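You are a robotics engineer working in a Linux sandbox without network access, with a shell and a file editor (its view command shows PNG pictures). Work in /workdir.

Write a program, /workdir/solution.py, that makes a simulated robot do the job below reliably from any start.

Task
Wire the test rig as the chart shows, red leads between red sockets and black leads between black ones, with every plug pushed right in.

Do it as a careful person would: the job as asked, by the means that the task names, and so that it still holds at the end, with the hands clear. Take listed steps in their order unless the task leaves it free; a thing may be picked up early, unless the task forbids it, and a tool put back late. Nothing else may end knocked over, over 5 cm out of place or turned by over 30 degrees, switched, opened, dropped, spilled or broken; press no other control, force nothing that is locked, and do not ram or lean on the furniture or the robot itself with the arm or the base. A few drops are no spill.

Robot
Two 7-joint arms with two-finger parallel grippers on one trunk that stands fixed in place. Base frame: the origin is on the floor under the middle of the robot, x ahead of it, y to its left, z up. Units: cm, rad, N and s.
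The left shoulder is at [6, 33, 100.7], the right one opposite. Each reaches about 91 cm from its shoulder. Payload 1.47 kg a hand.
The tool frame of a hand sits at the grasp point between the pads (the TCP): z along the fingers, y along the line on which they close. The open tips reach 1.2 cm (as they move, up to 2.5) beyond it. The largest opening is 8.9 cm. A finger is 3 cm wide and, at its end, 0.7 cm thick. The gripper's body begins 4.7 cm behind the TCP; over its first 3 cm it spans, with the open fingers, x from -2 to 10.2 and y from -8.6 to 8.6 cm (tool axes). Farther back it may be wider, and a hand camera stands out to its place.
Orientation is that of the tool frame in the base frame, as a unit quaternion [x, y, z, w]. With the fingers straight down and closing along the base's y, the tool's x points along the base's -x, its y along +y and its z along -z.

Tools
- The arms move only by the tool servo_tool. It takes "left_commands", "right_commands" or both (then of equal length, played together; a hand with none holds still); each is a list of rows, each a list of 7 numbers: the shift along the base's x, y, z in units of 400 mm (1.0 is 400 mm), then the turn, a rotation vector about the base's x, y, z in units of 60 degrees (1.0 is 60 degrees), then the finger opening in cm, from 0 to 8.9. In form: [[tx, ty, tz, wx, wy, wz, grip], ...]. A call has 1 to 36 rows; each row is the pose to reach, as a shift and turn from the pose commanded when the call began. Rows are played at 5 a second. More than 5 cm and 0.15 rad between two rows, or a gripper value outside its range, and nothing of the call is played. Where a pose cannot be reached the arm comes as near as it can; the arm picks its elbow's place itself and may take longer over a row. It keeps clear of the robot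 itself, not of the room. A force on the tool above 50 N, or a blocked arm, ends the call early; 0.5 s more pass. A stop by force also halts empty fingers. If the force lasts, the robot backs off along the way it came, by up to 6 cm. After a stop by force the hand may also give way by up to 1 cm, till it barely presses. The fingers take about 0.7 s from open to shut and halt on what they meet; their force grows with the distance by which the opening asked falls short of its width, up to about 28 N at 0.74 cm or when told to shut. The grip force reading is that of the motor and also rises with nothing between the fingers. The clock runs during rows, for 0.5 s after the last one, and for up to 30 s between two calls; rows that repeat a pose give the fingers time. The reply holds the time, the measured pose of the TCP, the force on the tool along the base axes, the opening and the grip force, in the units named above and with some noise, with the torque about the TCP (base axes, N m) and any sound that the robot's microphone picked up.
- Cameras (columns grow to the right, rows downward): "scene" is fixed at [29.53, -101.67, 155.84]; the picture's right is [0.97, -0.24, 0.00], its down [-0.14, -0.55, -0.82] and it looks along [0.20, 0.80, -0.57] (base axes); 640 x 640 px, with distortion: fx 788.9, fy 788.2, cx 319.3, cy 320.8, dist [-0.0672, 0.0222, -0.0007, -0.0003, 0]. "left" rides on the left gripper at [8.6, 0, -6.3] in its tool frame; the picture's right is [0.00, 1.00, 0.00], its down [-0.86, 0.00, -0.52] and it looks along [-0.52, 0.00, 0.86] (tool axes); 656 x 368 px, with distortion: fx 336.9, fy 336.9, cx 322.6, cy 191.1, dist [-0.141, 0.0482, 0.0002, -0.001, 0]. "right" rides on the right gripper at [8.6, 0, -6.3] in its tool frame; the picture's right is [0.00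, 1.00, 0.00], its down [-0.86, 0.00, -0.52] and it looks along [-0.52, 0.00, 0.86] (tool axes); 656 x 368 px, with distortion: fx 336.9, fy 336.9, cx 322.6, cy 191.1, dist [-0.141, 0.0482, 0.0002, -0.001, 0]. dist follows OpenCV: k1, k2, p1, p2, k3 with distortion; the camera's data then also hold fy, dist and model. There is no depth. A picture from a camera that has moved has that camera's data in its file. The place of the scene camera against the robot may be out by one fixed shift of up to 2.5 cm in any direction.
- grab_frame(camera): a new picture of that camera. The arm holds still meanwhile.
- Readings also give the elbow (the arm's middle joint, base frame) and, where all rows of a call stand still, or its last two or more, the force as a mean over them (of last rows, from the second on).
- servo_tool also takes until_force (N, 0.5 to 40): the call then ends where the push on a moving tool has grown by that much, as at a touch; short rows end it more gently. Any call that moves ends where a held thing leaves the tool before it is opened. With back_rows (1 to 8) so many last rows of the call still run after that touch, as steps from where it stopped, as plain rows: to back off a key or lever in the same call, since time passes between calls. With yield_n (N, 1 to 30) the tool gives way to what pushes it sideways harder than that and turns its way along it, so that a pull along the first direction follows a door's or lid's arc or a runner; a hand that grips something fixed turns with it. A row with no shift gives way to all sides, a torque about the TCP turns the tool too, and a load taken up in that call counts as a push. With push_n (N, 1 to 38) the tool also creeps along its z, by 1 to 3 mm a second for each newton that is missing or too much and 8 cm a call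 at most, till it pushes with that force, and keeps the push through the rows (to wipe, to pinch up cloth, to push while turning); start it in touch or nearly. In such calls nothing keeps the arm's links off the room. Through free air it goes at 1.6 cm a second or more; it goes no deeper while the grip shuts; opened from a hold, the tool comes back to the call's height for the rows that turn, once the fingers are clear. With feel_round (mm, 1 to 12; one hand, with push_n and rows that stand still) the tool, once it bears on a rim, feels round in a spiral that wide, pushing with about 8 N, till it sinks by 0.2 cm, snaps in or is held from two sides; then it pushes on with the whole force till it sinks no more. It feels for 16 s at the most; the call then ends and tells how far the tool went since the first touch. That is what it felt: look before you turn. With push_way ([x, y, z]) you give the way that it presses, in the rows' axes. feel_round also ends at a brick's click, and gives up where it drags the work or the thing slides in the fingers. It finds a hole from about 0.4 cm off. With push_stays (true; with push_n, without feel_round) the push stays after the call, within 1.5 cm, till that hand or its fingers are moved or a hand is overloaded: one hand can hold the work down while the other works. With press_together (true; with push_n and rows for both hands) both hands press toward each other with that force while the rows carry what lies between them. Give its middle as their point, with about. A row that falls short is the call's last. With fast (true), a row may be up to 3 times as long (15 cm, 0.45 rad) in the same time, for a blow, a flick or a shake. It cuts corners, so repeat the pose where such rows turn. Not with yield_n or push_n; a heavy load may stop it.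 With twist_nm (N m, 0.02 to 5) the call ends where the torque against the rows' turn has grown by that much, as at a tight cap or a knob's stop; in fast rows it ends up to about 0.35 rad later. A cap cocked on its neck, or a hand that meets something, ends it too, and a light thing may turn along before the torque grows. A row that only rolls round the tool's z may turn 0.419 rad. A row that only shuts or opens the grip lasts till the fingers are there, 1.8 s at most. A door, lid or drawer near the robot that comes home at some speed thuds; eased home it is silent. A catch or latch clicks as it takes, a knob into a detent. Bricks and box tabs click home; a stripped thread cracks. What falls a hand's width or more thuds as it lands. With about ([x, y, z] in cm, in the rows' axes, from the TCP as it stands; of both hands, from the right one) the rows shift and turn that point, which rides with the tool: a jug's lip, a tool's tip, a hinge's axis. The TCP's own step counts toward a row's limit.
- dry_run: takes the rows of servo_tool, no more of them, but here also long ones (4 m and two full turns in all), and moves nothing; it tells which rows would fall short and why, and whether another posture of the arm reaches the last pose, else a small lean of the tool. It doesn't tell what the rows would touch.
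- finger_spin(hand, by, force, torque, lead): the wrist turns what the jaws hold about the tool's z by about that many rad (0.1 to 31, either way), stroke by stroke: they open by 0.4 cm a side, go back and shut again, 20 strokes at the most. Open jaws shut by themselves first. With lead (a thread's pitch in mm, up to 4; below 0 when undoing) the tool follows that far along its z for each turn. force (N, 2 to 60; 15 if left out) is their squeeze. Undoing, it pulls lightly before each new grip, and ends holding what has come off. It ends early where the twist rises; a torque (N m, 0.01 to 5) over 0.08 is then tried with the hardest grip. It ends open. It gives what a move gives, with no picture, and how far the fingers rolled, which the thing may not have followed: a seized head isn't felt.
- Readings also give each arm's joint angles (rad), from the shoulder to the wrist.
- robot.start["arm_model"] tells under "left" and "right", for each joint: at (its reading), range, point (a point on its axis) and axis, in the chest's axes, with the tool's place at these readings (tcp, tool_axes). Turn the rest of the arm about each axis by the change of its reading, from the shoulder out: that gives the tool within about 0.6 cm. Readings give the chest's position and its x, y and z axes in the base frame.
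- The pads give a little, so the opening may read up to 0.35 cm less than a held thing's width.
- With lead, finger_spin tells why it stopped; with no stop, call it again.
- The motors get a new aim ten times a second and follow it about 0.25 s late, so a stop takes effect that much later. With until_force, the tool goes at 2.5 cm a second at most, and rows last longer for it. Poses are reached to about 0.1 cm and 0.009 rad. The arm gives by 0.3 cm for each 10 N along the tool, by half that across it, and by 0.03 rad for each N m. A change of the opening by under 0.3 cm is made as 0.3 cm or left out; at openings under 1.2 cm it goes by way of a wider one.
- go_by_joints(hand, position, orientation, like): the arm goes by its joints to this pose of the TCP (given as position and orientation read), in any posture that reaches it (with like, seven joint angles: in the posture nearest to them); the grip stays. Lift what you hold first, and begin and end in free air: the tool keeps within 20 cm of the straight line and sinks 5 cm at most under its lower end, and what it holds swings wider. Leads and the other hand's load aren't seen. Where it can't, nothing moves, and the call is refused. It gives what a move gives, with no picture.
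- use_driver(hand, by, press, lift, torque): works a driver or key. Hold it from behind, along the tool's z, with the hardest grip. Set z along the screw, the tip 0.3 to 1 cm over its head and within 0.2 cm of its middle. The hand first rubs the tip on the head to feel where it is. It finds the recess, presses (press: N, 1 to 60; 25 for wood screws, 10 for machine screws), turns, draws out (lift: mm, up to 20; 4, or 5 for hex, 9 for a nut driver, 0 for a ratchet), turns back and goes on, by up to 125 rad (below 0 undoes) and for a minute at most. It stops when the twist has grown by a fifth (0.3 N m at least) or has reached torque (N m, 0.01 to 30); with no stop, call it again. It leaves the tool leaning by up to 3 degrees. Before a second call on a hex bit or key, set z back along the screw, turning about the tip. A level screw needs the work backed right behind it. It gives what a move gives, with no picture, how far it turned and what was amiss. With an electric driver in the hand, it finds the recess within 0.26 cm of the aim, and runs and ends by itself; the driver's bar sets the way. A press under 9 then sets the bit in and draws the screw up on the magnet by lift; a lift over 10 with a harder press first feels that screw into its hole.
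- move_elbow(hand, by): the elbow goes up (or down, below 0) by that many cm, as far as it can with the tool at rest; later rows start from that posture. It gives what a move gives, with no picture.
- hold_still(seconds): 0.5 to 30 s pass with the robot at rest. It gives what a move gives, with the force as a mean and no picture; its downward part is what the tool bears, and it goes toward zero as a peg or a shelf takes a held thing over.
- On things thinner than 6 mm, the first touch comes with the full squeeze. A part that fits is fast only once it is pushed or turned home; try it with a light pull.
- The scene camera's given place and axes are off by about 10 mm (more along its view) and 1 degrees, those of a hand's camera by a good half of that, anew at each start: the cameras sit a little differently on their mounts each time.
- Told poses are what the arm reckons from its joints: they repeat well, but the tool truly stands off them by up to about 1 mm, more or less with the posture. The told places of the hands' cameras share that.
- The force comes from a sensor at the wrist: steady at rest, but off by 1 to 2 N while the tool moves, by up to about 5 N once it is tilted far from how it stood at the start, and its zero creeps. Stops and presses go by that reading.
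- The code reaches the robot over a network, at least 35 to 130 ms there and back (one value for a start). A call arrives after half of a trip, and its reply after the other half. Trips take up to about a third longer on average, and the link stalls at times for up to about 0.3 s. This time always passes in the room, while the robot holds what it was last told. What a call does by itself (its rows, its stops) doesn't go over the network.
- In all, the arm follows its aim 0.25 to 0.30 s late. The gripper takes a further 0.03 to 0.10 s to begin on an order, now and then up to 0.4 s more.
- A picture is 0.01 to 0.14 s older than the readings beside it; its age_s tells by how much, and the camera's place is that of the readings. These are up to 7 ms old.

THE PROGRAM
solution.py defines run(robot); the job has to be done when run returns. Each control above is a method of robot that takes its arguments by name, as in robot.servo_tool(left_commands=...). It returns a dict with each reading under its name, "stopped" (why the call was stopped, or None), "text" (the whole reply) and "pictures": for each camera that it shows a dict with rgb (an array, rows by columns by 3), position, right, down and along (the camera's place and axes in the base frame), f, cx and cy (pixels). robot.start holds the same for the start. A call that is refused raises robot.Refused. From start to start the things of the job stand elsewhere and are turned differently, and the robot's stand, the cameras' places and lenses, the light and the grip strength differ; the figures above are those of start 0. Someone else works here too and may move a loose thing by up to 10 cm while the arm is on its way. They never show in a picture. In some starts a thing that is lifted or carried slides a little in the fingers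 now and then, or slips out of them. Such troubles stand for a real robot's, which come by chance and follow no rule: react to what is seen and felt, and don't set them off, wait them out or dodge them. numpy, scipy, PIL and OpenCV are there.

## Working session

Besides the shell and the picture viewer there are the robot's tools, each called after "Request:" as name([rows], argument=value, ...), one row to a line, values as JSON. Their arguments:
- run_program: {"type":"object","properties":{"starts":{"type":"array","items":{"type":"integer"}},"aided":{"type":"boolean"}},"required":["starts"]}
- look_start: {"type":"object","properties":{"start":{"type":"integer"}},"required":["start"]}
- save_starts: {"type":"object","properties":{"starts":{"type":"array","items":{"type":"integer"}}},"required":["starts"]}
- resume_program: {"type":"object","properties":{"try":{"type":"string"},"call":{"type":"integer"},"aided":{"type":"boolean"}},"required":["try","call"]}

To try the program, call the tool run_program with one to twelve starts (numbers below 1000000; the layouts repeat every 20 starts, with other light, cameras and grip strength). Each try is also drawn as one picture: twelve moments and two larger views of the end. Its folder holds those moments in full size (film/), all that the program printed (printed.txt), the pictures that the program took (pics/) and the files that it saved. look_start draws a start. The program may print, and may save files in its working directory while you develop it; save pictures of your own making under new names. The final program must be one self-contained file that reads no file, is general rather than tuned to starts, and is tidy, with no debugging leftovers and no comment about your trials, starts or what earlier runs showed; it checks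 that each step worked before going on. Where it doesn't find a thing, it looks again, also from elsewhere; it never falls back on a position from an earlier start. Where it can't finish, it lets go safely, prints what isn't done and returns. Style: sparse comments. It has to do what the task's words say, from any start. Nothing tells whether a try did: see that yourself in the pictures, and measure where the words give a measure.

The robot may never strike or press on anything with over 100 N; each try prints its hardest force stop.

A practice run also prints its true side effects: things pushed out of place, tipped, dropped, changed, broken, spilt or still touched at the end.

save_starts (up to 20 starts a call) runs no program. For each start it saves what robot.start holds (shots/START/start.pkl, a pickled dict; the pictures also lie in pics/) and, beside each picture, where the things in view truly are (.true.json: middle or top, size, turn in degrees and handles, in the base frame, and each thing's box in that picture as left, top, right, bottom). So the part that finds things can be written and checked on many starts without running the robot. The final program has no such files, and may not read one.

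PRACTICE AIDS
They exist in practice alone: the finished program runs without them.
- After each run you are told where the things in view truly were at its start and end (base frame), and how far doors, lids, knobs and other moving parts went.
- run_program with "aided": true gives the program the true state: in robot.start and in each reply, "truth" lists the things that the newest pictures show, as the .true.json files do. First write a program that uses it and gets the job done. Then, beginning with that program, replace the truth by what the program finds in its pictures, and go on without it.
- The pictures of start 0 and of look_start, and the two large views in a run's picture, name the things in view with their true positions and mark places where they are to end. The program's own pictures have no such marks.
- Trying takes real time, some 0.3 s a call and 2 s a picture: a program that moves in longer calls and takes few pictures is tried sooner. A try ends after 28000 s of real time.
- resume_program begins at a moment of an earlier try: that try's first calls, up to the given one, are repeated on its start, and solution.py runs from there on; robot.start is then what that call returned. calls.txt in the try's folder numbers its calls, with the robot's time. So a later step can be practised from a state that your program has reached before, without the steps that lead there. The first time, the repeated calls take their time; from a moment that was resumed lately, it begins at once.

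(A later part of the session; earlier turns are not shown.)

View /workdir/v/a.png

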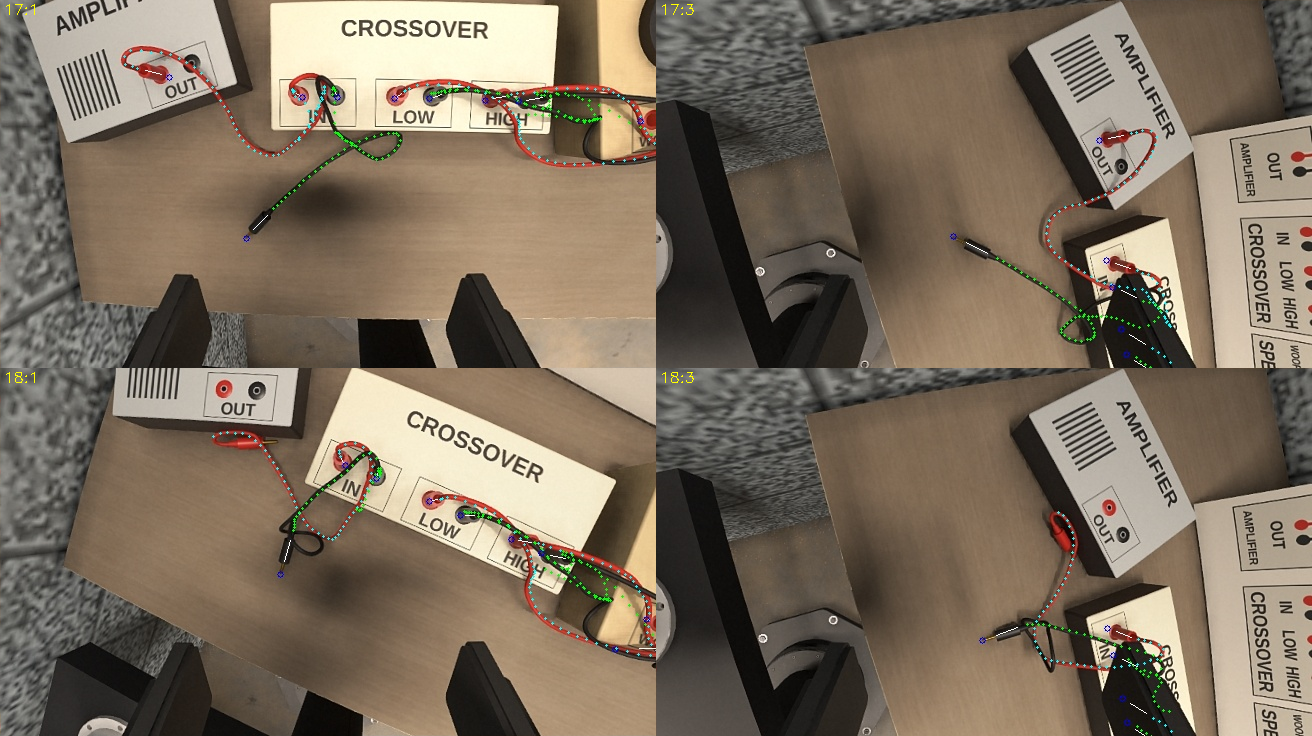

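```bash
cd /workdir && wc -l src/*.py dev/devwrap.py && cat src/80_job.py
```

```text
    88 src/10_geometry.py
   100 src/20_kinematics.py
    85 src/30_camera.py
   100 src/40_sockets.py
   176 src/50_world.py
   223 src/55_leads.py
   226 src/57_pairing.py
   233 src/60_arm.py
   352 src/70_plan.py
   505 src/80_job.py
    99 dev/devwrap.py
  2187 total
# ---------------------------------------------------------------- the job

MAX_SETBACKS = 18


class Job:
    def __init__(self, robot):
        self.robot, self.readings, self.heard_snap = robot, dict(robot.start), False
        self.world = World()
        self.arms = {hand: Arm(self, hand) for hand in HANDS}
        self.left, self.right = self.arms["left"], self.arms["right"]
        self.left.other, self.right.other = self.right, self.left
        # Until the wall has been seen, only the room that the left arm already takes is known to be free.
        self.world.wall = float(max((self.left.kin.balls(self.left.q, WIDE)[0, :, 1] + BALL_RADII).max(), 47.0))
        self.leads = {colour: Leads(colour, self.world) for colour in COLOURS}
        self.setbacks = {task: 0 for task in itertools.product(CHART[::-1], COLOURS)}
        self.busy, self.task, self.focus = self.left, next(iter(self.setbacks)), 0.0
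        self.failed, self.doubts, self.searches, self.shifts = [], [], 0, 0

    def call(self, name, **arguments):
        reply = getattr(self.robot, name)(**arguments)
        self.readings.update(reply)
        self.heard_snap |= any(line.startswith("heard") and "snap" in line for line in reply["text"].splitlines())
        return reply

    def use(self, arm):
        arm.other.park()
        self.busy = arm
        return arm

    def arm_choices(self):
        return sorted(((arm, 0.4 * (arm is not self.busy) + arm.mishaps) for arm in self.arms.values()),
                      key=lambda choice: choice[1])

    def plugs(self):
        return [plug for leads in self.leads.values() for plug in leads.loose + list(leads.seated.values())]

    def middle(self, link):
        return np.mean([self.world.sockets[key][1] for key in itertools.product(link, COLOURS)])

    # ------------------------------------------------------------ looking

    def look_round(self, y, variant=0, arm=None):
        """Four pictures of the sockets and the bench before them, round one place along the row."""
        world = self.world
        dx, dy = ((0, 0), (4, -11), (-4, 11), (-9, 0), (9, 0), (0, -24), (0, 24))[variant % 7]
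        y = min(y + dy, world.wall - 27)
        if arm is None:
            arm = self.busy if abs(y - self.busy.kin.shoulder[1]) < 42 else self.busy.other
        self.use(arm).set_grip(WIDE)
        side = 1 if arm.pose[0][1] > y else -1
        views = [arm.look_from([world.row + dx - back, y + side * aside, world.bench + 37],
                               [world.row + dx - aim, y + side * aside * 0.7, world.bench])
                 for back, aim, aside in ((20, 10, 9), (4, 11, 9), (4, 11, -9), (20, 12, -9))]
        return [view for view in views if view is not None]

    def find_sockets(self):
        """Find the sockets and calibrate both hand cameras on them; returns the pictures taken."""
        world, top = self.world, self.world.bench + 6.7
        views = [View(self.robot.start["pictures"][hand], arm.mount, hand, arm.grip) for hand, arm in self.arms.items()]
        first = [view.at_height(pixels, top)[0, 0] for view in views for pixels in find_pairs(view, top)]
        if first:
            world.row = float(np.median(first))
        for arm in self.arms.values():
            arm.move(np.r_[arm.pose[0][:2], max(arm.pose[0][2], top + 26)], grip=WIDE)
        for variant in range(6):
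            views += self.look_round(-16, variant, self.right) + self.look_round(22, variant, self.left)
            pairs = match_pairs(views, top)
            if len(pairs) == len(PORTS):
                break
            world.row = float(np.median([places[0, 0] for places, _ in pairs])) if pairs else 45.0 + 7 * variant
            views = views[-8:] if len(pairs) > len(PORTS) else views
        else:
            raise Trouble(f"{len(pairs)} socket pairs were found instead of {len(PORTS)}.")
        sockets, sightings = {}, []
        for port, (places, seen) in zip(PORTS, pairs):
            for k, colour in enumerate(COLOURS):
                sockets[port, colour] = places[k]
                sightings += [(view, (port, colour), pixels[k]) for view, pixels in seen]
        adjust(sockets, sightings, {hand: arm.mount for hand, arm in self.arms.items()})
        for view in views:
            view.place(view.mount)
        world.set_rig(sockets, views)
        return views

    def survey(self):
        world, views = self.world, self.find_sockets()
        amplifier = world.units[0]
        world.wall = max(world.wall, amplifier.middle[1] + amplifier.high[1])
        wall = find_wall(views, world)
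        if wall is None:
            view = self.left.look_from([world.row - 14, world.wall - 18, world.bench + 37],
                                       [world.row - 14, world.wall - 5, world.bench])
            wall = view and find_wall([view], world)
        if wall is not None:
            world.wall = wall - 0.5
        dev("survey", self, wall)
        self.take_in(views)

    def take_in(self, views):
        if len(views) < 2:
            return
        self.world.track(views, self.world.units)
        for view in views:
            add_maps(view, self.world)
        for leads in self.leads.values():
            leads.update(views)
        cords = [plug.cord for plug in self.plugs() if plug.port and plug.cord is not None]
        self.world.arches = np.concatenate([np.zeros((0, 3))] + cords)
        for red, black in itertools.product(*(self.leads[colour].free_leads() for colour in COLOURS)):
            if red[0].cord is not None and black[0].cord is not None:
                votes = lies_over(views, self.world, red[0].cord, black[0].cord)
                if votes:
                    top, bottom = (red, black) if votes > 0 else (black, red)
                    for plug in top + bottom:
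                        plug.under = (plug.under - set(bottom)) | (set(top) if plug in bottom else set())
        dev("seen", self, views)

    # ------------------------------------------------------------ handling a plug

    def look_closer(self, arm, plug, grasp):
        """Check from close by that the plug is still there, and refine its place."""
        views = [arm.look()]
        if arm.move(grasp.p + 3.5 * grasp.retreat, grasp.R, until_force=4):
            raise Trouble("something is in the way over a plug")
        views.append(arm.look())
        for view in views:
            add_maps(view, self.world)
        near = fit_plug(views, self.world, plug.colour, plug.centre, plug.axis, 0.4)
        dev("near", plug, near)
        if near is None and grasp.kind == "ends":
            return
        if near is None or not plug.refine(near, views[1].p, self.world.bench):
            self.doubts.append(plug.centre)
            self.leads[plug.colour].forget(plug)
            raise Trouble("a plug is no longer where it was seen")
        grasp.follow(plug)

    def close_on(self, arm, grasp):
        room = 0.0 if grasp.kind == "ends" else grasp.tip_room(self.world)
        feel = room < 0.7 and grasp.retreat[2] > 0.8
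        way = interpolate([arm.pose, (grasp.p + 2.2 * grasp.retreat, grasp.R), (grasp.p + 0.9 * grasp.retreat, grasp.R)])
        way += interpolate([way[-1], (grasp.p - (room + 0.35) * feel * grasp.retreat, grasp.R)], 0.25)
        touched = arm.play(way, until_force=3)
        short = (arm.pose[0] - grasp.p) @ grasp.retreat
        dev("touch", touched, short, room, feel)
        if touched and short > grasp.slack:
            raise Trouble("the fingers met something on their way to a plug")
        if touched or feel:
            arm.move(arm.pose[0] + (0.08 if touched else 0.2) * grasp.retreat)
        arm.set_grip(0)
        if not grasp.holds(arm.width):
            raise Trouble(f"the fingers closed to {arm.width:.1f} cm, which is not the width of the {grasp.kind}")
        grasp.settle(arm.pose)

    def take(self, plug, plan):
        arm, grasp = self.use(plan.arm), plan.grasp
        arm.set_grip(grasp.opening)
        if not arm.take_posture(plan.posture):
            arm.mishaps += 0.5
            arm.bad_postures.append(plan.posture)
            raise Trouble("the arm found no way to a plug")
        standing = grasp.kind != "cord" and self.world.socket_under(plug) is not None
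        try:
            if grasp.kind != "cord" and not standing:
                self.look_closer(arm, plug, grasp)
            self.close_on(arm, grasp)
        except Trouble:
            self.failed.append((grasp.p, grasp.R))
            self.let_go(arm, grasp)
            raise
        if standing:
            arm.move(arm.pose[0] + 2 * UP, step=0.4, until_force=14)

    def let_go(self, arm, grasp):
        arm.set_grip(grasp.opening)
        p, R = arm.pose
        if p[2] < self.world.bench + 12:
            arm.move(p + 5 * unit(UP - 2 * R[:, 2]), until_force=5)

    def route_to_bench(self, arm, grasp, plug, aim):
        others = [other for other in self.plugs() if other not in (plug, plug.mate)]
        clutter = clutter_near(plug, others, self.world.bench, arm.pose[0], 45)[:, :3]
        if plug.mate is not None:
            clutter = np.r_[clutter, [plug.mate.centre, plug.mate.tip, plug.mate.tail]]
        anchor = next((end for end in (plug, plug.mate) if end is not None and end.port), None)
        routes = ways_to_bench(self.world, grasp, arm.pose, clutter, anchor, aim)[:120]
        safe = (route for route in routes if arm.end_of(interpolate([arm.pose] + route), 0.1) is not None)
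        return next((route for route in itertools.islice(safe, 6) if arm.can_follow(route)), None)

    def lay_down(self, arm, grasp, plug, aim=None, way_back=()):
        """Put what the hand holds down on open bench, going as far along `way_back` as that needs."""
        for waypoint in [None, *way_back]:
            if waypoint is not None:
                arm.feel_through([waypoint], 6)
            if arm.width < 0.1:
                break
            route = self.route_to_bench(arm, grasp, plug, aim)
            dev("lay", route and route[-1][0])
            if route is not None and not arm.feel_through(route, 6):
                break
        if arm.width > 0.1:
            p, R = arm.pose
            drop = min((p + R @ grasp.centre)[2] - PIN_R, lowest_finger((p, R)) - 0.15) - self.world.bench
            way = interpolate([(p, R), (p - drop * UP, R)], 0.25)
            while len(way) > 1 and arm.end_of(way, -1) is None:
                way.pop()
            arm.play(way, until_force=3)
            if grasp.kind != "cord":
                plug.centre, plug.axis = arm.pose[0] + arm.pose[1] @ grasp.centre, arm.pose[1] @ grasp.axis
        self.let_go(arm, grasp)

    def line_up(self, arm, grasp, key, yaw, least_clarity):
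        """Measure the held plug and the hole in one picture; returns the hole's place."""
        for _ in range(4):
            if not grasp.holds(arm.width):
                raise Trouble("a plug slipped out of the fingers")
            view, before, socket = arm.look(), grasp.tip, self.world.sockets[key]
            centre, axis, clear = fit_held(view, arm.pose, grasp.centre, grasp.axis)
            tilt = np.arccos(min(1.0, axis @ grasp.axis))
            hole, plain = find_hole(view, socket)
            dev("held", centre - grasp.centre, axis, tilt, clear, hole - socket, plain)
            if clear.sum() < least_clarity + 2 * tilt:
                centre, axis, tilt = grasp.centre, grasp.axis, 0.0
            grasp.centre, grasp.axis = centre, axis
            moved = plain < 0.75 and self.world.track([view], [self.world.unit_of(key)])
            if norm(grasp.tip - before) < 0.25 and tilt < 0.1 and not moved:
                return socket if plain < 0.75 else hole
            if arm.feel_through([grasp.hover(self.world.sockets[key], yaw)]):
                raise Trouble("the hand met something over a socket")
        raise Trouble("the plug does not stay still in the fingers")

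    def regrip(self, arm, grasp, hole, depth):
        """Take a fresh hold, well clear of the top, of a plug that stands part way in its socket."""
        arm.set_grip(RELEASE)
        p, R = arm.pose
        centre = np.r_[(p + R @ grasp.tip)[:2], hole[2] - min(depth, PIN_L - 0.3) + REACH]
        arm.move(p + max(0.2, hole[2] + 1.0 - lowest_finger(arm.pose)) * UP)
        arm.set_grip(0)
        p, R = arm.pose
        grasp.centre, grasp.axis = (centre - p) @ R * [1, 0, 1], unit(-UP @ R * [1, 0, 1])
        if not grasp.holds(arm.width):
            raise Trouble("the fingers missed a plug that stands in its socket")

    def stands_pull(self, arm):
        """A plug that is home stays there under a light pull; it is pressed down again afterwards."""
        height = arm.pose[0][2]
        arm.play([arm.pose] * 6, push_n=5, push_way=UP.tolist())
        dev("pulled", arm.pose[0][2] - height)
        if arm.pose[0][2] > height + 0.16:
            return False
        arm.play([arm.pose] * 6, push_n=16, push_way=(-UP).tolist())
        return True

    def push_home(self, arm, grasp, hole, yaw):
        """Lower the pin into the hole and push; True once it has snapped in."""
        # Coming down the line of sight makes up for the one thing that the picture can't tell.
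        way = interpolate([arm.pose, grasp.sighting(hole, yaw, 2.0), grasp.sighting(hole, yaw, 0.7)], 1.0)
        way += interpolate([way[-1], grasp.sighting(hole, yaw, 0.05), grasp.over(hole, yaw, -PIN_L - 0.4)], 0.2)
        self.heard_snap = False
        arm.play(way, until_force=4)
        dev("first", arm.pose[0] - grasp.over(hole, yaw, 0)[0])
        for reluctant in (False, True):
            if grasp.depth(arm.pose, hole) < -0.6:
                break
            arm.play([arm.pose] * 8, push_n=24, push_way=(-UP).tolist(), feel_round=5,
                     about=(arm.pose[1] @ grasp.tip + PIN_L / 2 * UP).tolist())
            depth = grasp.depth(arm.pose, hole)
            dev("pushed", arm, depth, self.heard_snap)
            if depth < 0.7:
                break
            if self.heard_snap:
                return not reluctant or self.stands_pull(arm)
            self.regrip(arm, grasp, hole, depth)
        return False

    def sweep(self, arm, grasp, key, yaw, angle):
        """Brush cords off a socket with the tip of the pin; one under the barrel keeps the plug from going home."""
        floor, R = np.inf, arm.pose[1]
        for start, end in strokes(self.world, grasp, key, yaw, angle):
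            if not arm.feel_through([(start + 2 * UP, R), (start + 0.7 * UP, R)], 4):
                arm.move(start - 0.5 * UP, step=0.15, until_force=2.5)
                floor = min(floor, arm.pose[0][2])
                line = [(np.r_[p[:2], floor], R) for p in (start + 0.6 * unit(end - start), end)]
                if arm.play(interpolate([arm.pose] + line, 0.45), until_force=3):
                    arm.move(arm.pose[0] + 0.5 * unit(start - end))
                dev("stroke", end - start, floor - start[2], norm(arm.pose[0] - start))
            arm.feel_through([(np.r_[arm.pose[0][:2], start[2] + 2], R)])

    def insert(self, arm, grasp, key, yaw):
        for attempt in range(5):
            if attempt:
                self.sweep(arm, grasp, key, yaw, (0, 0, 0.8, 0.4, -0.4)[attempt])
                if arm.feel_through([grasp.hover(self.world.sockets[key], yaw)]):
                    break
            hole = self.line_up(arm, grasp, key, yaw, 0.9 if attempt % 2 else 1.25)
            if self.push_home(arm, grasp, hole, yaw):
                return
            arm.move(arm.pose[0] + (2 + max(grasp.depth(arm.pose, hole), -1)) * UP, step=0.5, until_force=14)
        raise Trouble("a plug did not go home")

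    def choose_way(self, arm, grasp, key):
        """The best way on from where the arm now stands that its controller, too, can follow."""
        ways = ways_to_socket(self.world, grasp, key)
        if ways:
            paths = [interpolate([arm.pose] + way.route + way.finish, 5.0, 0.2) for way in ways]
            cost = simulate(arm, [arm.q] * len(ways), paths) + [way.cost for way in ways]
            for i in np.argsort(cost)[:8]:
                dev("way", cost[i], ways[i].yaw, len(ways[i].route))
                if np.isfinite(cost[i]) and arm.can_follow(ways[i].route + ways[i].finish[:2]):
                    return ways[i]
        return None

    def plug_in(self, plug, port, plan):
        arm, grasp, key = plan.arm, plan.grasp, (port, plug.colour)
        dev("plan", plug, port, plan)
        self.take(plug, plan)
        way, way_back = self.choose_way(arm, grasp, key), []
        try:
            if way is None:
                arm.bad_postures.append(plan.posture)
                raise Trouble("the arm has no way from a plug to its socket")
            for waypoint in way.route:
                stopped = arm.feel_through([waypoint])
                if stopped:
                    arm.mishaps += 0.5
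                    raise Trouble(f"a plug could not be carried to its socket ({stopped})")
                way_back.insert(0, waypoint)
            self.insert(arm, grasp, key, way.yaw)
        except Trouble:
            self.failed.append((grasp.p, grasp.R))
            self.lay_down(arm, grasp, plug, self.handy_place(port), way_back)
            raise
        self.leads[plug.colour].seat(plug, port)
        arm.set_grip(RELEASE)
        arm.feel_through(way_out(arm.pose, way.yaw), 4)
        self.failed, self.searches, self.shifts = [], 0, 0
        for arm in self.arms.values():
            arm.mishaps, arm.bad_postures = 0, []

    def handy_place(self, port):
        """Where along the bench a plug for this port is best laid; near the shoulders, only the middle is handy."""
        socket = self.world.sockets[port, "red"]
        return socket[1] * (0.4 if socket[0] < 56 else 0.7)

    # ------------------------------------------------------------ the order of work

    def grasps_of(self, plug, least_contact=1.0):
        return barrel_grasps(self.world, plug, self.plugs(), self.failed, least_contact)

    def plan_insertion(self, plug, port):
        grasps = self.grasps_of(plug)[:4]
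        for lean in (0.28, 0.4):
            grasps += barrel_grasps(self.world, plug, self.plugs(), self.failed, 0.9, [lean])[:1]
        return best_plan(self.arm_choices(), cheapest(grasps),
                         lambda grasp: ways_to_socket(self.world, grasp, (port, plug.colour)))

    def plan_shift(self, plug):
        """How to draw a plug into the open by any hold; of a seated plug, its lead's loose end."""
        near = (self.world, plug, self.plugs(), self.failed)
        grasps = cord_grasps(*near)[:4]
        if not plug.port:
            grasps += self.grasps_of(plug, 0.6)[:2] + end_grasps(*near)[:6]
        return best_plan(self.arm_choices(), cheapest(grasps),
                         lambda grasp: [Way(0, 0, [(grasp.p + 2 * grasp.retreat, grasp.R)],
                                            [(grasp.p + 3 * grasp.retreat + 5 * UP, grasp.R)])])

    def shift(self, plug, plan, aim=None):
        dev("shift", plug, plan)
        self.shifts += 1
        self.take(plug, plan)
        self.lay_down(plan.arm, plan.grasp, plug, aim)

    def advance(self, choices):
        """Take the best of (cost, link, plug, port): put the plug in, or first move it to where it can be taken."""
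        best, shift_plans = (np.inf,), {}
        for cost, link, plug, port in sorted(choices, key=lambda choice: choice[0]):
            if best[0] < cost + 1.5:
                break
            plan = self.plan_insertion(plug, port)
            dev("option", cost, plug, port, plan)
            if plan is not None and cost + plan.cost < best[0]:
                best = (cost + plan.cost, link, plug, port, plan, False)
            strain = 6.5 if plan is None else plan.cost - plan.grasp.cost
            cost += 1.3 + 1.5 * self.shifts + min(strain, 6.5)
            if cost < best[0] and plug not in shift_plans:
                plan = shift_plans[plug] = self.plan_shift(plug)
                if plan is not None and cost + plan.grasp.cost < best[0]:
                    best = (cost + plan.grasp.cost, link, plug, port, plan, True)
        if len(best) == 1:
            self.doubts += [plug.centre for plug in shift_plans]
            raise Missing("no way was found to take a plug")
        _, link, plug, port, plan, shift_first = best
        self.task, self.focus = (link, plug.colour), 0.5 * (plug.centre[1] + self.middle(link))
        if shift_first:
            out_of_reach = plan.grasp.kind == "barrel" and self.world.rig_distance(plug.centre) > 3
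            aim = self.handy_place(port) if out_of_reach or self.shifts else None
            self.focus = plug.centre[1] - 4 if aim is None else 0.5 * (aim + plug.centre[1])
            self.setbacks[self.task] += 0.5
            self.shift(plug, plan, aim)
        else:
            self.plug_in(plug, port, plan)

    def finish_lead(self, link, end):
        self.task, self.focus = (link, end.colour), self.middle(link) + 4
        if end.mate is not None and (end.surety > 0.7 or self.searches > 2):
            self.advance([(0, link, end.mate, PARTNER[end.port])])
            return
        plan = self.plan_shift(end) if self.searches and self.searches % 2 == 0 else None
        if plan is None:
            raise Missing(f"the other end of a {end.colour} lead was not found")
        self.searches += 1
        self.setbacks[self.task] += 1
        self.shift(end, plan)

    def beginnings(self, leads):
        """Ways to begin a lead of one colour, as (cost, link, plug, port)."""
        world = self.world
        links = [link for link in CHART if not any(port in leads.seated for port in link)]
        groups = leads.free_leads()

        def doubt(group):
            return 4 * (len(group) == 1) + sum(8 * max(0, 0.8 - plug.score)
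                                               + sum(norm(plug.centre - spot) < 1.5 for spot in self.doubts)
                                               for plug in group)

        def misfit(link, group):
            return (np.mean([plug.centre[1] for plug in group]) - self.middle(link) - 10) ** 2 + 1000 * doubt(group)

        count = min(len(links), len(groups))
        matches = min((list(zip(some, others)) for some in itertools.combinations(links, count)
                       for others in itertools.permutations(groups, count)),
                      key=lambda match: sum(misfit(*pair) for pair in match))
        for link, group in matches:
            setbacks = self.setbacks[link, leads.colour]
            gaps = [float(world.rig_distance(plug.centre)) for plug in group]
            covered = any(top.port is None for plug in group for top in plug.under)
            # From right to left, the finished leads hang clear of the plugs that are still to be taken.
            cost = 2.5 * CHART[::-1].index(link) + 4 * covered + 0.08 * min(*gaps, 15) + 0.3 * setbacks + doubt(group)
            # Close to the shoulder, a hand reaches OUT only from the right, so the red plug has to go in first.
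            if "OUT" in link and leads.colour == "black" and "OUT" not in self.leads["red"].seated:
                cost += 3 + 4 * (world.sockets["OUT", "red"][0] < 56)
            for plug, gap in zip(group, gaps) if setbacks < MAX_SETBACKS else ():
                later = 0.5 * (gap > min(gaps))
                if plug.mate is not None:
                    # The cord will draw the second plug toward the rig.
                    drawn = Plug(plug.colour, plug.mate.centre + 2.5 * AHEAD, plug.mate.axis)
                    later += min([3.2] + [grasp.cost for grasp in barrel_grasps(world, drawn, [], [])])
                yield cost + later, link, plug, link[1]
                yield cost + later + 1.2, link, plug, link[0]

    def undone(self):
        return [(link, colour) for link, colour in self.setbacks
                if not all(port in self.leads[colour].seated for port in link)]

    def to_do(self):
        return [task for task in self.undone() if self.setbacks[task] < MAX_SETBACKS]

    def step(self):
        for link, colour in self.to_do():
            for port in link:
                if port in self.leads[colour].seated:
                    return self.finish_lead(link, self.leads[colour].seated[port])
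        self.task = self.to_do()[0]
        self.focus = self.middle(self.task[0]) + 6
        choices = [choice for leads in self.leads.values() for choice in self.beginnings(leads)]
        if not choices:
            raise Missing("no free lead was found")
        return self.advance(choices)

    def withdraw(self):
        for arm in (self.busy, self.busy.other):
            arm.set_grip(max(arm.grip, RELEASE))
            arm.get_clear()
            arm.park()

    def work(self):
        self.survey()
        while self.to_do():
            variant = 0
            try:
                self.step()
            except Trouble as trouble:
                print(f"{'-'.join(self.task[0])}, {self.task[1]}: {trouble}")
                self.setbacks[self.task] += 1
                if isinstance(trouble, Missing):
                    self.searches += 1
                    variant = self.searches - 1
            self.busy.get_clear()
            self.take_in(self.look_round(self.focus, variant))
            if not self.to_do():
                for link in CHART[::2]:
                    self.take_in(self.look_round(self.middle(link)))


def run(robot):
    job = Job(robot)
    try:
        job.work()
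    except Trouble as trouble:
        print(trouble)
    finally:
        job.withdraw()
    for link, colour in job.undone():
        print(f"Not done: the {colour} lead from {link[0]} to {link[1]}.")
```

```bash
cd /workdir && cat src/70_plan.py
```

```text
# ---------------------------------------------------------------- planning

LOOK_HEIGHT, SHOULDER_ROOM = 11.0, 0.4
REACH = BARREL_L / 2 + PIN_L
WIDTHS = {"barrel": (1.05, 1.45), "ends": (2.2, 3.1), "cord": (0.1, 0.8)}


class Grasp:
    """A pinch on a plug's barrel, its ends or its cord. `centre` and `axis` of what is held are in the tool frame.

    `slack` is how far short of its pose the hand may stop and still take hold.
    """

    def __init__(self, kind, centre, axis, p, R, retreat, opening, slack):
        self.kind, self.p, self.R, self.retreat, self.opening, self.slack = kind, p, R, retreat, opening, slack
        self.centre, self.axis = (centre - p) @ R, axis @ R
        self.cost, self.trail = 0.0, 0.0

    @property
    def tip(self):
        return self.centre + REACH * self.axis

    def holds(self, width):
        return WIDTHS[self.kind][0] < width < WIDTHS[self.kind][1]

    def follow(self, plug):
        """Go along with the plug to its newly measured place."""
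        change = turn(np.cross(self.R @ self.axis, plug.axis))
        self.R, self.retreat = change @ self.R, change @ self.retreat
        self.p = plug.centre - self.R @ self.centre

    def settle(self, pose):
        """The fingers have closed at this pose and drawn the thing between them."""
        centre = self.p + self.R @ self.centre
        self.p, self.R = pose
        self.centre = (centre - self.p) @ self.R * [1, 0, 1]

    def contact(self):
        """The length of the barrel that lies between the pads."""
        line = self.centre + np.linspace(-0.5, 0.5, 28)[:, None] * BARREL_L * self.axis
        return BARREL_L * np.mean((np.abs(line[:, 0]) < FINGER_HALF) & (line[:, 2] < FINGER_TIP - 0.03))

    def tip_room(self, world):
        """How much farther the fingertips could go before they touch the bench or a unit."""
        tips = self.p + np.array([[x, side * (self.opening / 2 + y), FINGER_TIP] for x in (-1.5, 0, 1.5)
                                  for side in (-1, 1) for y in (0, 0.7)]) @ self.R.T
        depths = np.arange(-0.3, 1.0, 0.03)
        tips = tips - depths[:, None, None] * self.retreat
        free = np.minimum(world.bench_distance(tips), world.rig_distance(tips)).min(1) > 0
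        return depths[-1 if free.all() else free.argmin()]

    def over(self, place, yaw, height):
        """The tool pose that has the pin upright, its tip `height` over a place."""
        R = frame(-UP, heading(yaw)) @ frame(self.axis, UP).T
        return place + height * UP - R @ self.tip, R

    def sighting(self, place, yaw, height):
        """The pose with the pin upright and its tip `height` up the camera's line of sight to a place."""
        p, R = self.over(place, yaw, 0)
        ray = R @ (self.tip - CAMERA_PLACE)
        return p + ray * height / ray[2], R

    def hover(self, socket, yaw):
        """The pose that shows the hole between the pin's tip and the picture's lower edge."""
        _, down, along = (self.tip - CAMERA_PLACE) @ CAMERA_AXES
        return self.sighting(socket + np.clip(18 * (0.49 - down / along), 0.8, 1.6) * heading(yaw), yaw, 3.0)

    def depth(self, pose, hole):
        return hole[2] - (pose[0] + pose[1] @ self.tip)[2]

    def lying(self, place, yaw):
        """The tool pose that has the held thing level at a place, with the hand over it."""
        R = frame(heading(yaw), -UP) @ frame(self.axis, UP).T
        return place - R @ self.centre, R


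def way_in(axis, roll):
    return turn(axis * roll) @ frame(axis, 1e-3 * AHEAD - UP)[:, 0]


def side_grasp(kind, centre, axis, roll, lean, opening, depth):
    """The hand leans toward the cord, the fingers just short of the barrel's shoulder and `depth` past its axis."""
    inward = way_in(axis, roll)
    R = frame(np.cos(lean) * inward + np.sin(lean) * axis, -axis)
    along = BARREL_L / 2 - SHOULDER_ROOM - FINGER_TIP * np.sin(lean) - FINGER_HALF * np.cos(lean)
    inset = depth - FINGER_TIP * np.cos(lean) - FINGER_HALF * np.sin(lean)
    return Grasp(kind, centre, axis, centre + along * axis + inset * inward, R, -inward, opening, max(depth - 0.12, 0.2))


def end_grasp(plug, roll, side, offset):
    """The fingertips rest on the pin and the sleeve; this needs no room beside the plug."""
    inward = way_in(plug.axis, roll)
    R = frame(inward, side * np.cross(plug.axis, inward))
    p = plug.centre - (FINGER_TIP + SLEEVE_R) * inward + offset * R[:, 0]
    return Grasp("ends", plug.centre, plug.axis, p, R, -inward, 4.2, 0.25)


def hand_distance(points, opening):
    """From points in the tool frame to the hand."""
    folded = np.concatenate([points[..., :1], np.abs(points[..., 1:2]) - opening / 2, points[..., 2:]], -1)
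    balls = hand_balls(opening)
    balls = balls[balls[:, 2] < -1]
    return np.min([box_distance(folded, (-FINGER_HALF, 0, -0.8), (FINGER_HALF, 0.7, FINGER_TIP)),
                   box_distance(folded, (-0.7, 0, -1.8), (0.7, 1.35, 1.8)),
                   (norm(points[..., None, :] - balls[:, :3]) - balls[:, 3]).min(-1)], 0)


def lowest_finger(pose):
    corners = np.array([[x, 0, z] for x in (-FINGER_HALF, FINGER_HALF) for z in (-0.8, FINGER_TIP)])
    return (pose[0] + corners @ pose[1].T)[:, 2].min()


def hand_room(world, poses, opening):
    """The least room between the hand and fixed things, but for that under the fingertips."""
    balls = hand_balls(opening)
    centres = np.array([p + balls[:, :3] @ R.T for p, R in poses])
    surfaces = np.minimum(world.rig_distance(centres), world.bench_distance(centres)) + 0.6 * (balls[:, 2] > 1.5)
    return (np.minimum(surfaces, world.upright_distance(centres)) - balls[:, 3]).min()


def clutter_near(plug, plugs, bench, spot, reach=18):
    """Rows of (x, y, z, radius, harm) for the plugs and cords round a spot on a plug or its cord."""
    rows = [np.zeros((0, 5))]
    for other in plugs:
        if other is not plug or norm(spot - plug.centre) > 3:
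            line = other.centre + np.outer([-2, -0.8, -0.4, 0, 0.4, 0.8, 1.8, 2.4, 2.8], other.axis)
            rows.append(np.c_[line, [0.3] + [BARREL_R] * 5 + [PIN_R] * 3, [3] + [5] * 5 + [3] * 3])
        if other.cord is not None and len(other.cord) > 1:
            cord = np.r_[other.cord, 0.5 * (other.cord[1:] + other.cord[:-1])]
            if other is plug or other.mate is plug:
                cord = cord[norm(cord - spot) > 2.8]
            low = np.abs(cord[:, 2] - bench) < 0.7
            cord[low, 2] = bench + 0.2
            rows.append(np.c_[cord, np.full(len(cord), 0.2), np.where(low, 2.5, 1.2)])
    rows = np.concatenate(rows)
    return rows[norm(rows[:, :3] - spot) < reach]


def risk(world, grasp, clutter, failed):
    """What a grasp costs for the things near it and for failures at like poses; infinite if there is no room."""
    way = grasp.p + np.arange(0, 8, 1.3)[:, None] * grasp.retreat
    room = hand_room(world, [(p, grasp.R) for p in way], grasp.opening)
    if room < 0.15 or grasp.tip_room(world) < 0.03:
        return np.inf
    cost = 2.5 * max(0, 0.6 - room)
    cost += sum(2.0 / (1 + (norm(grasp.p - p) + 6 * norm(turn_between(R, grasp.R))) ** 2) for p, R in failed)
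    if len(clutter):
        local, margin = (clutter[:, :3] - way[:, None]) @ grasp.R, 0.1 + 1.3 * clutter[:, 3]
        half = grasp.opening / 2
        touched = (margin - hand_distance(local, grasp.opening).min(0)) / 0.4
        caged = (margin - box_distance(local[0], (-1.5, -half, -4.7), (1.5, half, FINGER_TIP))) / 0.4
        cost += max((clutter[:, 4] * np.clip(touched, 0, 1)).max(),
                    (np.maximum(clutter[:, 4], 3.5) * np.clip(caged, 0, 1)).max())
    return cost


def rolls_about(axis, lying):
    if lying:
        return np.array([0, 0.1, -0.1, 0.18, -0.18, 0.26, -0.26])
    return np.arange(-5, 7) * np.pi / 6 if abs(axis[2]) > 0.5 else np.arange(-4, 5) * 0.3


def cheapest(grasps):
    return sorted((grasp for grasp in grasps if np.isfinite(grasp.cost)), key=lambda grasp: grasp.cost)


def barrel_grasps(world, plug, plugs, failed, least_contact=1.0, leans=(0.18, 0.09, 0.02, 0.28, 0.4)):
    """Ways to take a plug by its barrel, the cheapest first."""
    clutter = clutter_near(plug, plugs, world.bench, plug.tail)
    lying = abs(plug.centre[2] - world.bench) < 1.3
    styles = [(4 * abs(lean - 0.18) + (2.0 if lying else 0.2) * abs(roll), roll, lean)
              for roll in rolls_about(plug.axis, lying) for lean in leans]
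    options = []
    for base, roll, lean in sorted(styles):
        if options and base > options[0].cost + 1.0:
            break
        found = []
        for opening, depth in itertools.product((3.0, 2.4, 1.9), (0.8, 0.57, 0.45, 0.33, 0.22)):
            grasp = side_grasp("barrel", plug.centre, plug.axis, roll, lean, opening, depth)
            contact = grasp.contact()
            grasp.cost = base + 0.4 * (3 - opening) + 1.2 * max(0, 2 - contact) + 2.5 * max(0, 0.57 - depth)
            if contact >= least_contact and all(other.cost > grasp.cost for other in found):
                grasp.cost += risk(world, grasp, clutter, failed)
                found.append(grasp)
        options = cheapest(options + cheapest(found)[:1])
    return options


def end_grasps(world, plug, plugs, failed):
    if abs(plug.axis[2]) > 0.3:
        return []
    clutter = clutter_near(plug, plugs, world.bench, plug.tail)
    options = []
    for roll, side, offset in itertools.product(np.arange(-4, 5) * 0.12, (1, -1), (0, 0.5, -0.5, 0.9, -0.9)):
        grasp = end_grasp(plug, roll, side, offset)
        grasp.cost = 0.7 + 0.8 * abs(roll) + 0.6 * abs(offset) + risk(world, grasp, clutter, failed)
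        options.append(grasp)
    return cheapest(options)


def cord_grasps(world, plug, plugs, failed):
    """Ways to pinch the cord that leads from a plug, near its loose end."""
    options = []
    for i in range(3, 0 if plug.cord is None else len(plug.cord) - 2, 2):
        trail = CORD_LENGTH - i * CORD_STEP if plug.port else i * CORD_STEP
        if not 3 < trail < 26:
            continue
        spot, axis = plug.cord[i].copy(), unit(plug.cord[i + 2] - plug.cord[i - 2]) * (1 if plug.port else -1)
        lying = abs(spot[2] - world.bench) < 0.8
        if lying:
            spot[2], axis = world.bench + 0.2, unit(axis * [1, 1, 0])
        clutter = clutter_near(plug, plugs, world.bench, spot)
        found = []
        for roll, sense in itertools.product([0] if lying else rolls_about(axis, False), (1, -1)):
            grasp = side_grasp("cord", spot, sense * axis, roll, 0, 2.0 if lying else 3.0, 0.14 if lying else 1.0)
            grasp.trail, grasp.axis = trail, sense * grasp.axis
            grasp.cost = 0.8 + 0.15 * trail + 1.5 * (1 - grasp.retreat[2]) + risk(world, grasp, clutter, failed)
            found.append(grasp)
        options += cheapest(found)[:2]
    return cheapest(options)


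def carry_route(world, grasp, socket, yaw, swing, front):
    """Waypoints from the grasp to over a socket. They come from the front, which keeps the cord off the rig."""
    hover, R = grasp.hover(socket, yaw)
    high = socket[2] + (7 if grasp.p[0] < min(world.row, socket[0]) - 4 else 13)
    pin = grasp.R @ grasp.axis
    lifted = grasp.p + 3 * (-pin if pin[2] < -0.7 else grasp.retreat)
    raised, before = (np.r_[p[:2], max(high, lifted[2])] for p in (lifted, socket - front * heading(yaw)))
    route = [(lifted, grasp.R), (raised, grasp.R)]
    if swing:
        route.append((0.6 * raised + 0.4 * before, turn(swing * UP) @ grasp.R))
    return route + [(before, turn(0.4 * turn_between(R, route[-1][1])) @ R), (hover + 1.5 * UP, R), (hover, R)]


def way_out(pose, yaw):
    """Waypoints off a seated plug: back, then fingers down so that no cord stays on them, then up."""
    p, R = pose
    back = p - 2.6 * heading(yaw) + 0.3 * UP
    dipped = turn(0.7 * np.cross(UP, heading(yaw))) @ R
    drawn = back + FINGER_TIP * (R - dipped)[:, 2] - 3.5 * heading(yaw) + 1.5 * UP
    return [(back, R), (drawn, dipped), (drawn - 3 * heading(yaw) + 12 * UP, dipped)]


def strokes(world, grasp, key, yaw, angle):
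    """Tool positions (start, end) that draw the pin's tip across a socket and on, as far as there is room."""
    box = world.unit_of(key)
    for way in angle + np.pi * np.array([0, 1, -0.5, 0.5]):
        line = []
        for length in np.arange(-0.8, 4.5, 0.25):
            pose = grasp.over(world.sockets[key] + length * heading(box.yaw + way), yaw, 0)
            if length * np.cos(way) < 3 and hand_room(world, [pose], 2 * BARREL_R) > 0.1:
                line.append(pose[0])
            elif length > -0.7:
                break
        if len(line) > 8:
            yield line[0], line[-1]


Way = namedtuple("Way", "cost yaw route finish")


def ways_to_socket(world, grasp, key):
    """Ways to carry a held plug to a socket (route), put it in and leave it (finish), the cheapest first."""
    socket, ways = world.sockets[key], []
    for offset in (0, 0.25, -0.25, 0.42, -0.42, 0.6, -0.6, 0.8, -0.8, 1.05):
        yaw = world.unit_of(key).yaw + offset
        seated = grasp.over(socket, yaw, -PIN_L)
        finish = [seated] + way_out(seated, yaw)
        room = hand_room(world, interpolate([grasp.hover(socket, yaw)] + finish[:3], 0.7), RELEASE)
        for swing, front in itertools.product((0, 1.5, -1.5), (13, 6)) if room > 0.1 else ():
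            angle = norm(turn_between(turn(swing * UP) @ grasp.R, seated[1]))
            if angle < 2.6 and not (swing and angle > norm(turn_between(grasp.R, seated[1])) - 0.5):
                cost = 1.5 * offset ** 2 + 0.3 * abs(swing) + 3 * max(0, 0.35 - room) + 0.1 * (13 - front)
                ways.append(Way(cost, yaw, carry_route(world, grasp, socket, yaw, swing, front), finish))
    return sorted(ways, key=lambda way: way.cost)


def ways_to_bench(world, grasp, pose, clutter, anchor, aim):
    """Waypoints from a pose to where the held thing lies on open bench, the best first.

    `anchor` is the lead's seated plug, if it has one; `aim` is the place along the bench to head for, if any.
    """
    p, R = pose
    here, ways = p + R @ grasp.centre, []
    lying = here[2] < world.bench + 3 and here[0] > world.front - 4 and world.rig_distance(here) > 0.5
    high = p[2] + 1.5 if lying else max(p[2] + 2, world.bench + 15 + 0.3 * grasp.trail)
    places = here[1] + np.array([0, 4, -4, 9, -9]) if aim is None else aim + np.array([0, 3, -3, 7, -7, 12, -12])
    for back, y, yaw in itertools.product((8, 10, 12.5, 15, 18), places, np.arange(12) * np.pi / 6):
        place = np.array([world.row - back, min(y, world.wall - 12), world.bench + BARREL_R])
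        goal, turned = grasp.lying(place, yaw)
        body = place + np.outer([-1.5, 0, 1.5], heading(yaw))
        cost = max(0, 3 - norm(clutter[:, None, :3] - body).min(initial=9))
        cost += 0.6 * max(0, 7.5 + 0.6 * grasp.trail - world.rig_distance(place))
        cost += 0.5 * max(0, 30 - place[0]) + 0.6 * (1 - np.sin(yaw)) * (grasp.kind == "barrel")
        cost += 0.08 * norm(place - here) + (0 if aim is None else 0.2 * abs(y - aim))
        cost += (0.5 if grasp.kind == "barrel" else 1.5) * norm(turn_between(R, turned))
        cost += 2 * lying * (norm(place - here) + 5 * norm(turn_between(R, turned)) < 3)
        if anchor is not None:
            cost += 2 * max(0, norm(place - 2.5 * heading(yaw) - anchor.tail) - CORD_LENGTH + grasp.trail + 7)
        lifted = p + (high - p[2]) * (grasp.retreat if lying else UP)
        crossing = (np.r_[goal[:2], max(high, goal[2] + 1)], turned)
        if lying and world.rig_distance(np.linspace(here, place, 8)).min() < min(3, world.rig_distance(here) - 0.3):
            continue
        ways.append((cost, [(lifted, R), crossing, (goal + UP, turned)]))
    return [route for _, route in sorted(ways, key=lambda way: way[0])]


def simulate(arm, starts, paths):
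    """A cost for each start posture and tool path; infinite where the arm can't follow."""
    length = max(map(len, paths))
    padded = [path + path[-1:] * (length - len(path)) for path in paths]
    positions = np.array([[p for p, _ in path] for path in padded]).swapaxes(0, 1)
    rotations = np.array([[R for _, R in path] for path in padded]).swapaxes(0, 1)
    Q, ok = arm.kin.follow(np.array(starts), positions, rotations)
    margin = arm.kin.margin(Q).min(0)
    cost = np.full(len(paths), np.inf)
    ok &= margin > 0.06
    if ok.any():
        links, hand, cords = (room.min(0) for room in arm.clearance(Q[:, ok], planning=True))
        travel = np.abs(np.diff(Q[:, ok], axis=0)).sum((0, 2))
        crossing = np.abs(positions[:, ok, 1] - arm.kin.shoulder[1]).max(0) - 45
        strain = (4 * np.maximum(0.45 - margin[ok], 0) + 10 * np.maximum(0.18 - margin[ok], 0) + 0.5 * np.maximum(4 - links, 0) + 0.06 * travel
                  + 0.15 * np.maximum(crossing, 0) + 0.4 * np.clip(0.5 - cords, 0, 3))
        cost[ok] = np.where((links > 0.5) & (hand > 0), strain, np.inf)
    return cost


Plan = namedtuple("Plan", "cost arm posture grasp")


def best_plan(arms, grasps, ways_of):
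    """The best arm, posture and grasp; arms are (arm, cost), and ways_of(grasp) lists the ways on."""
    best = Plan(np.inf, None, None, None)
    for grasp in grasps:
        look, ways = (grasp.p + LOOK_HEIGHT * grasp.retreat, grasp.R), None
        for arm, extra in arms:
            base = grasp.cost + extra
            if best.cost < base + 1.2 or norm(grasp.p - arm.kin.shoulder) > 92:
                continue
            ways = ways_of(grasp) if ways is None else ways
            postures = arm.postures(*look, planning=True)[:10]
            for first in range(0, len(ways) if len(postures) else 0, 8):
                some = [way for way in ways[first:first + 8] if base + way.cost + 1.2 < best.cost]
                if not some:
                    break
                paths = [interpolate([look, (grasp.p, grasp.R)] + way.route + way.finish, 5.0, 0.2) for way in some]
                cost = simulate(arm, np.repeat(postures, len(some), 0), paths * len(postures))
                cost += base + np.tile([way.cost for way in some], len(postures))
                if cost.min() < best.cost:
                    best = Plan(cost.min(), arm, postures[cost.argmin() // len(some)], grasp)
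    return best if best.arm else None
```

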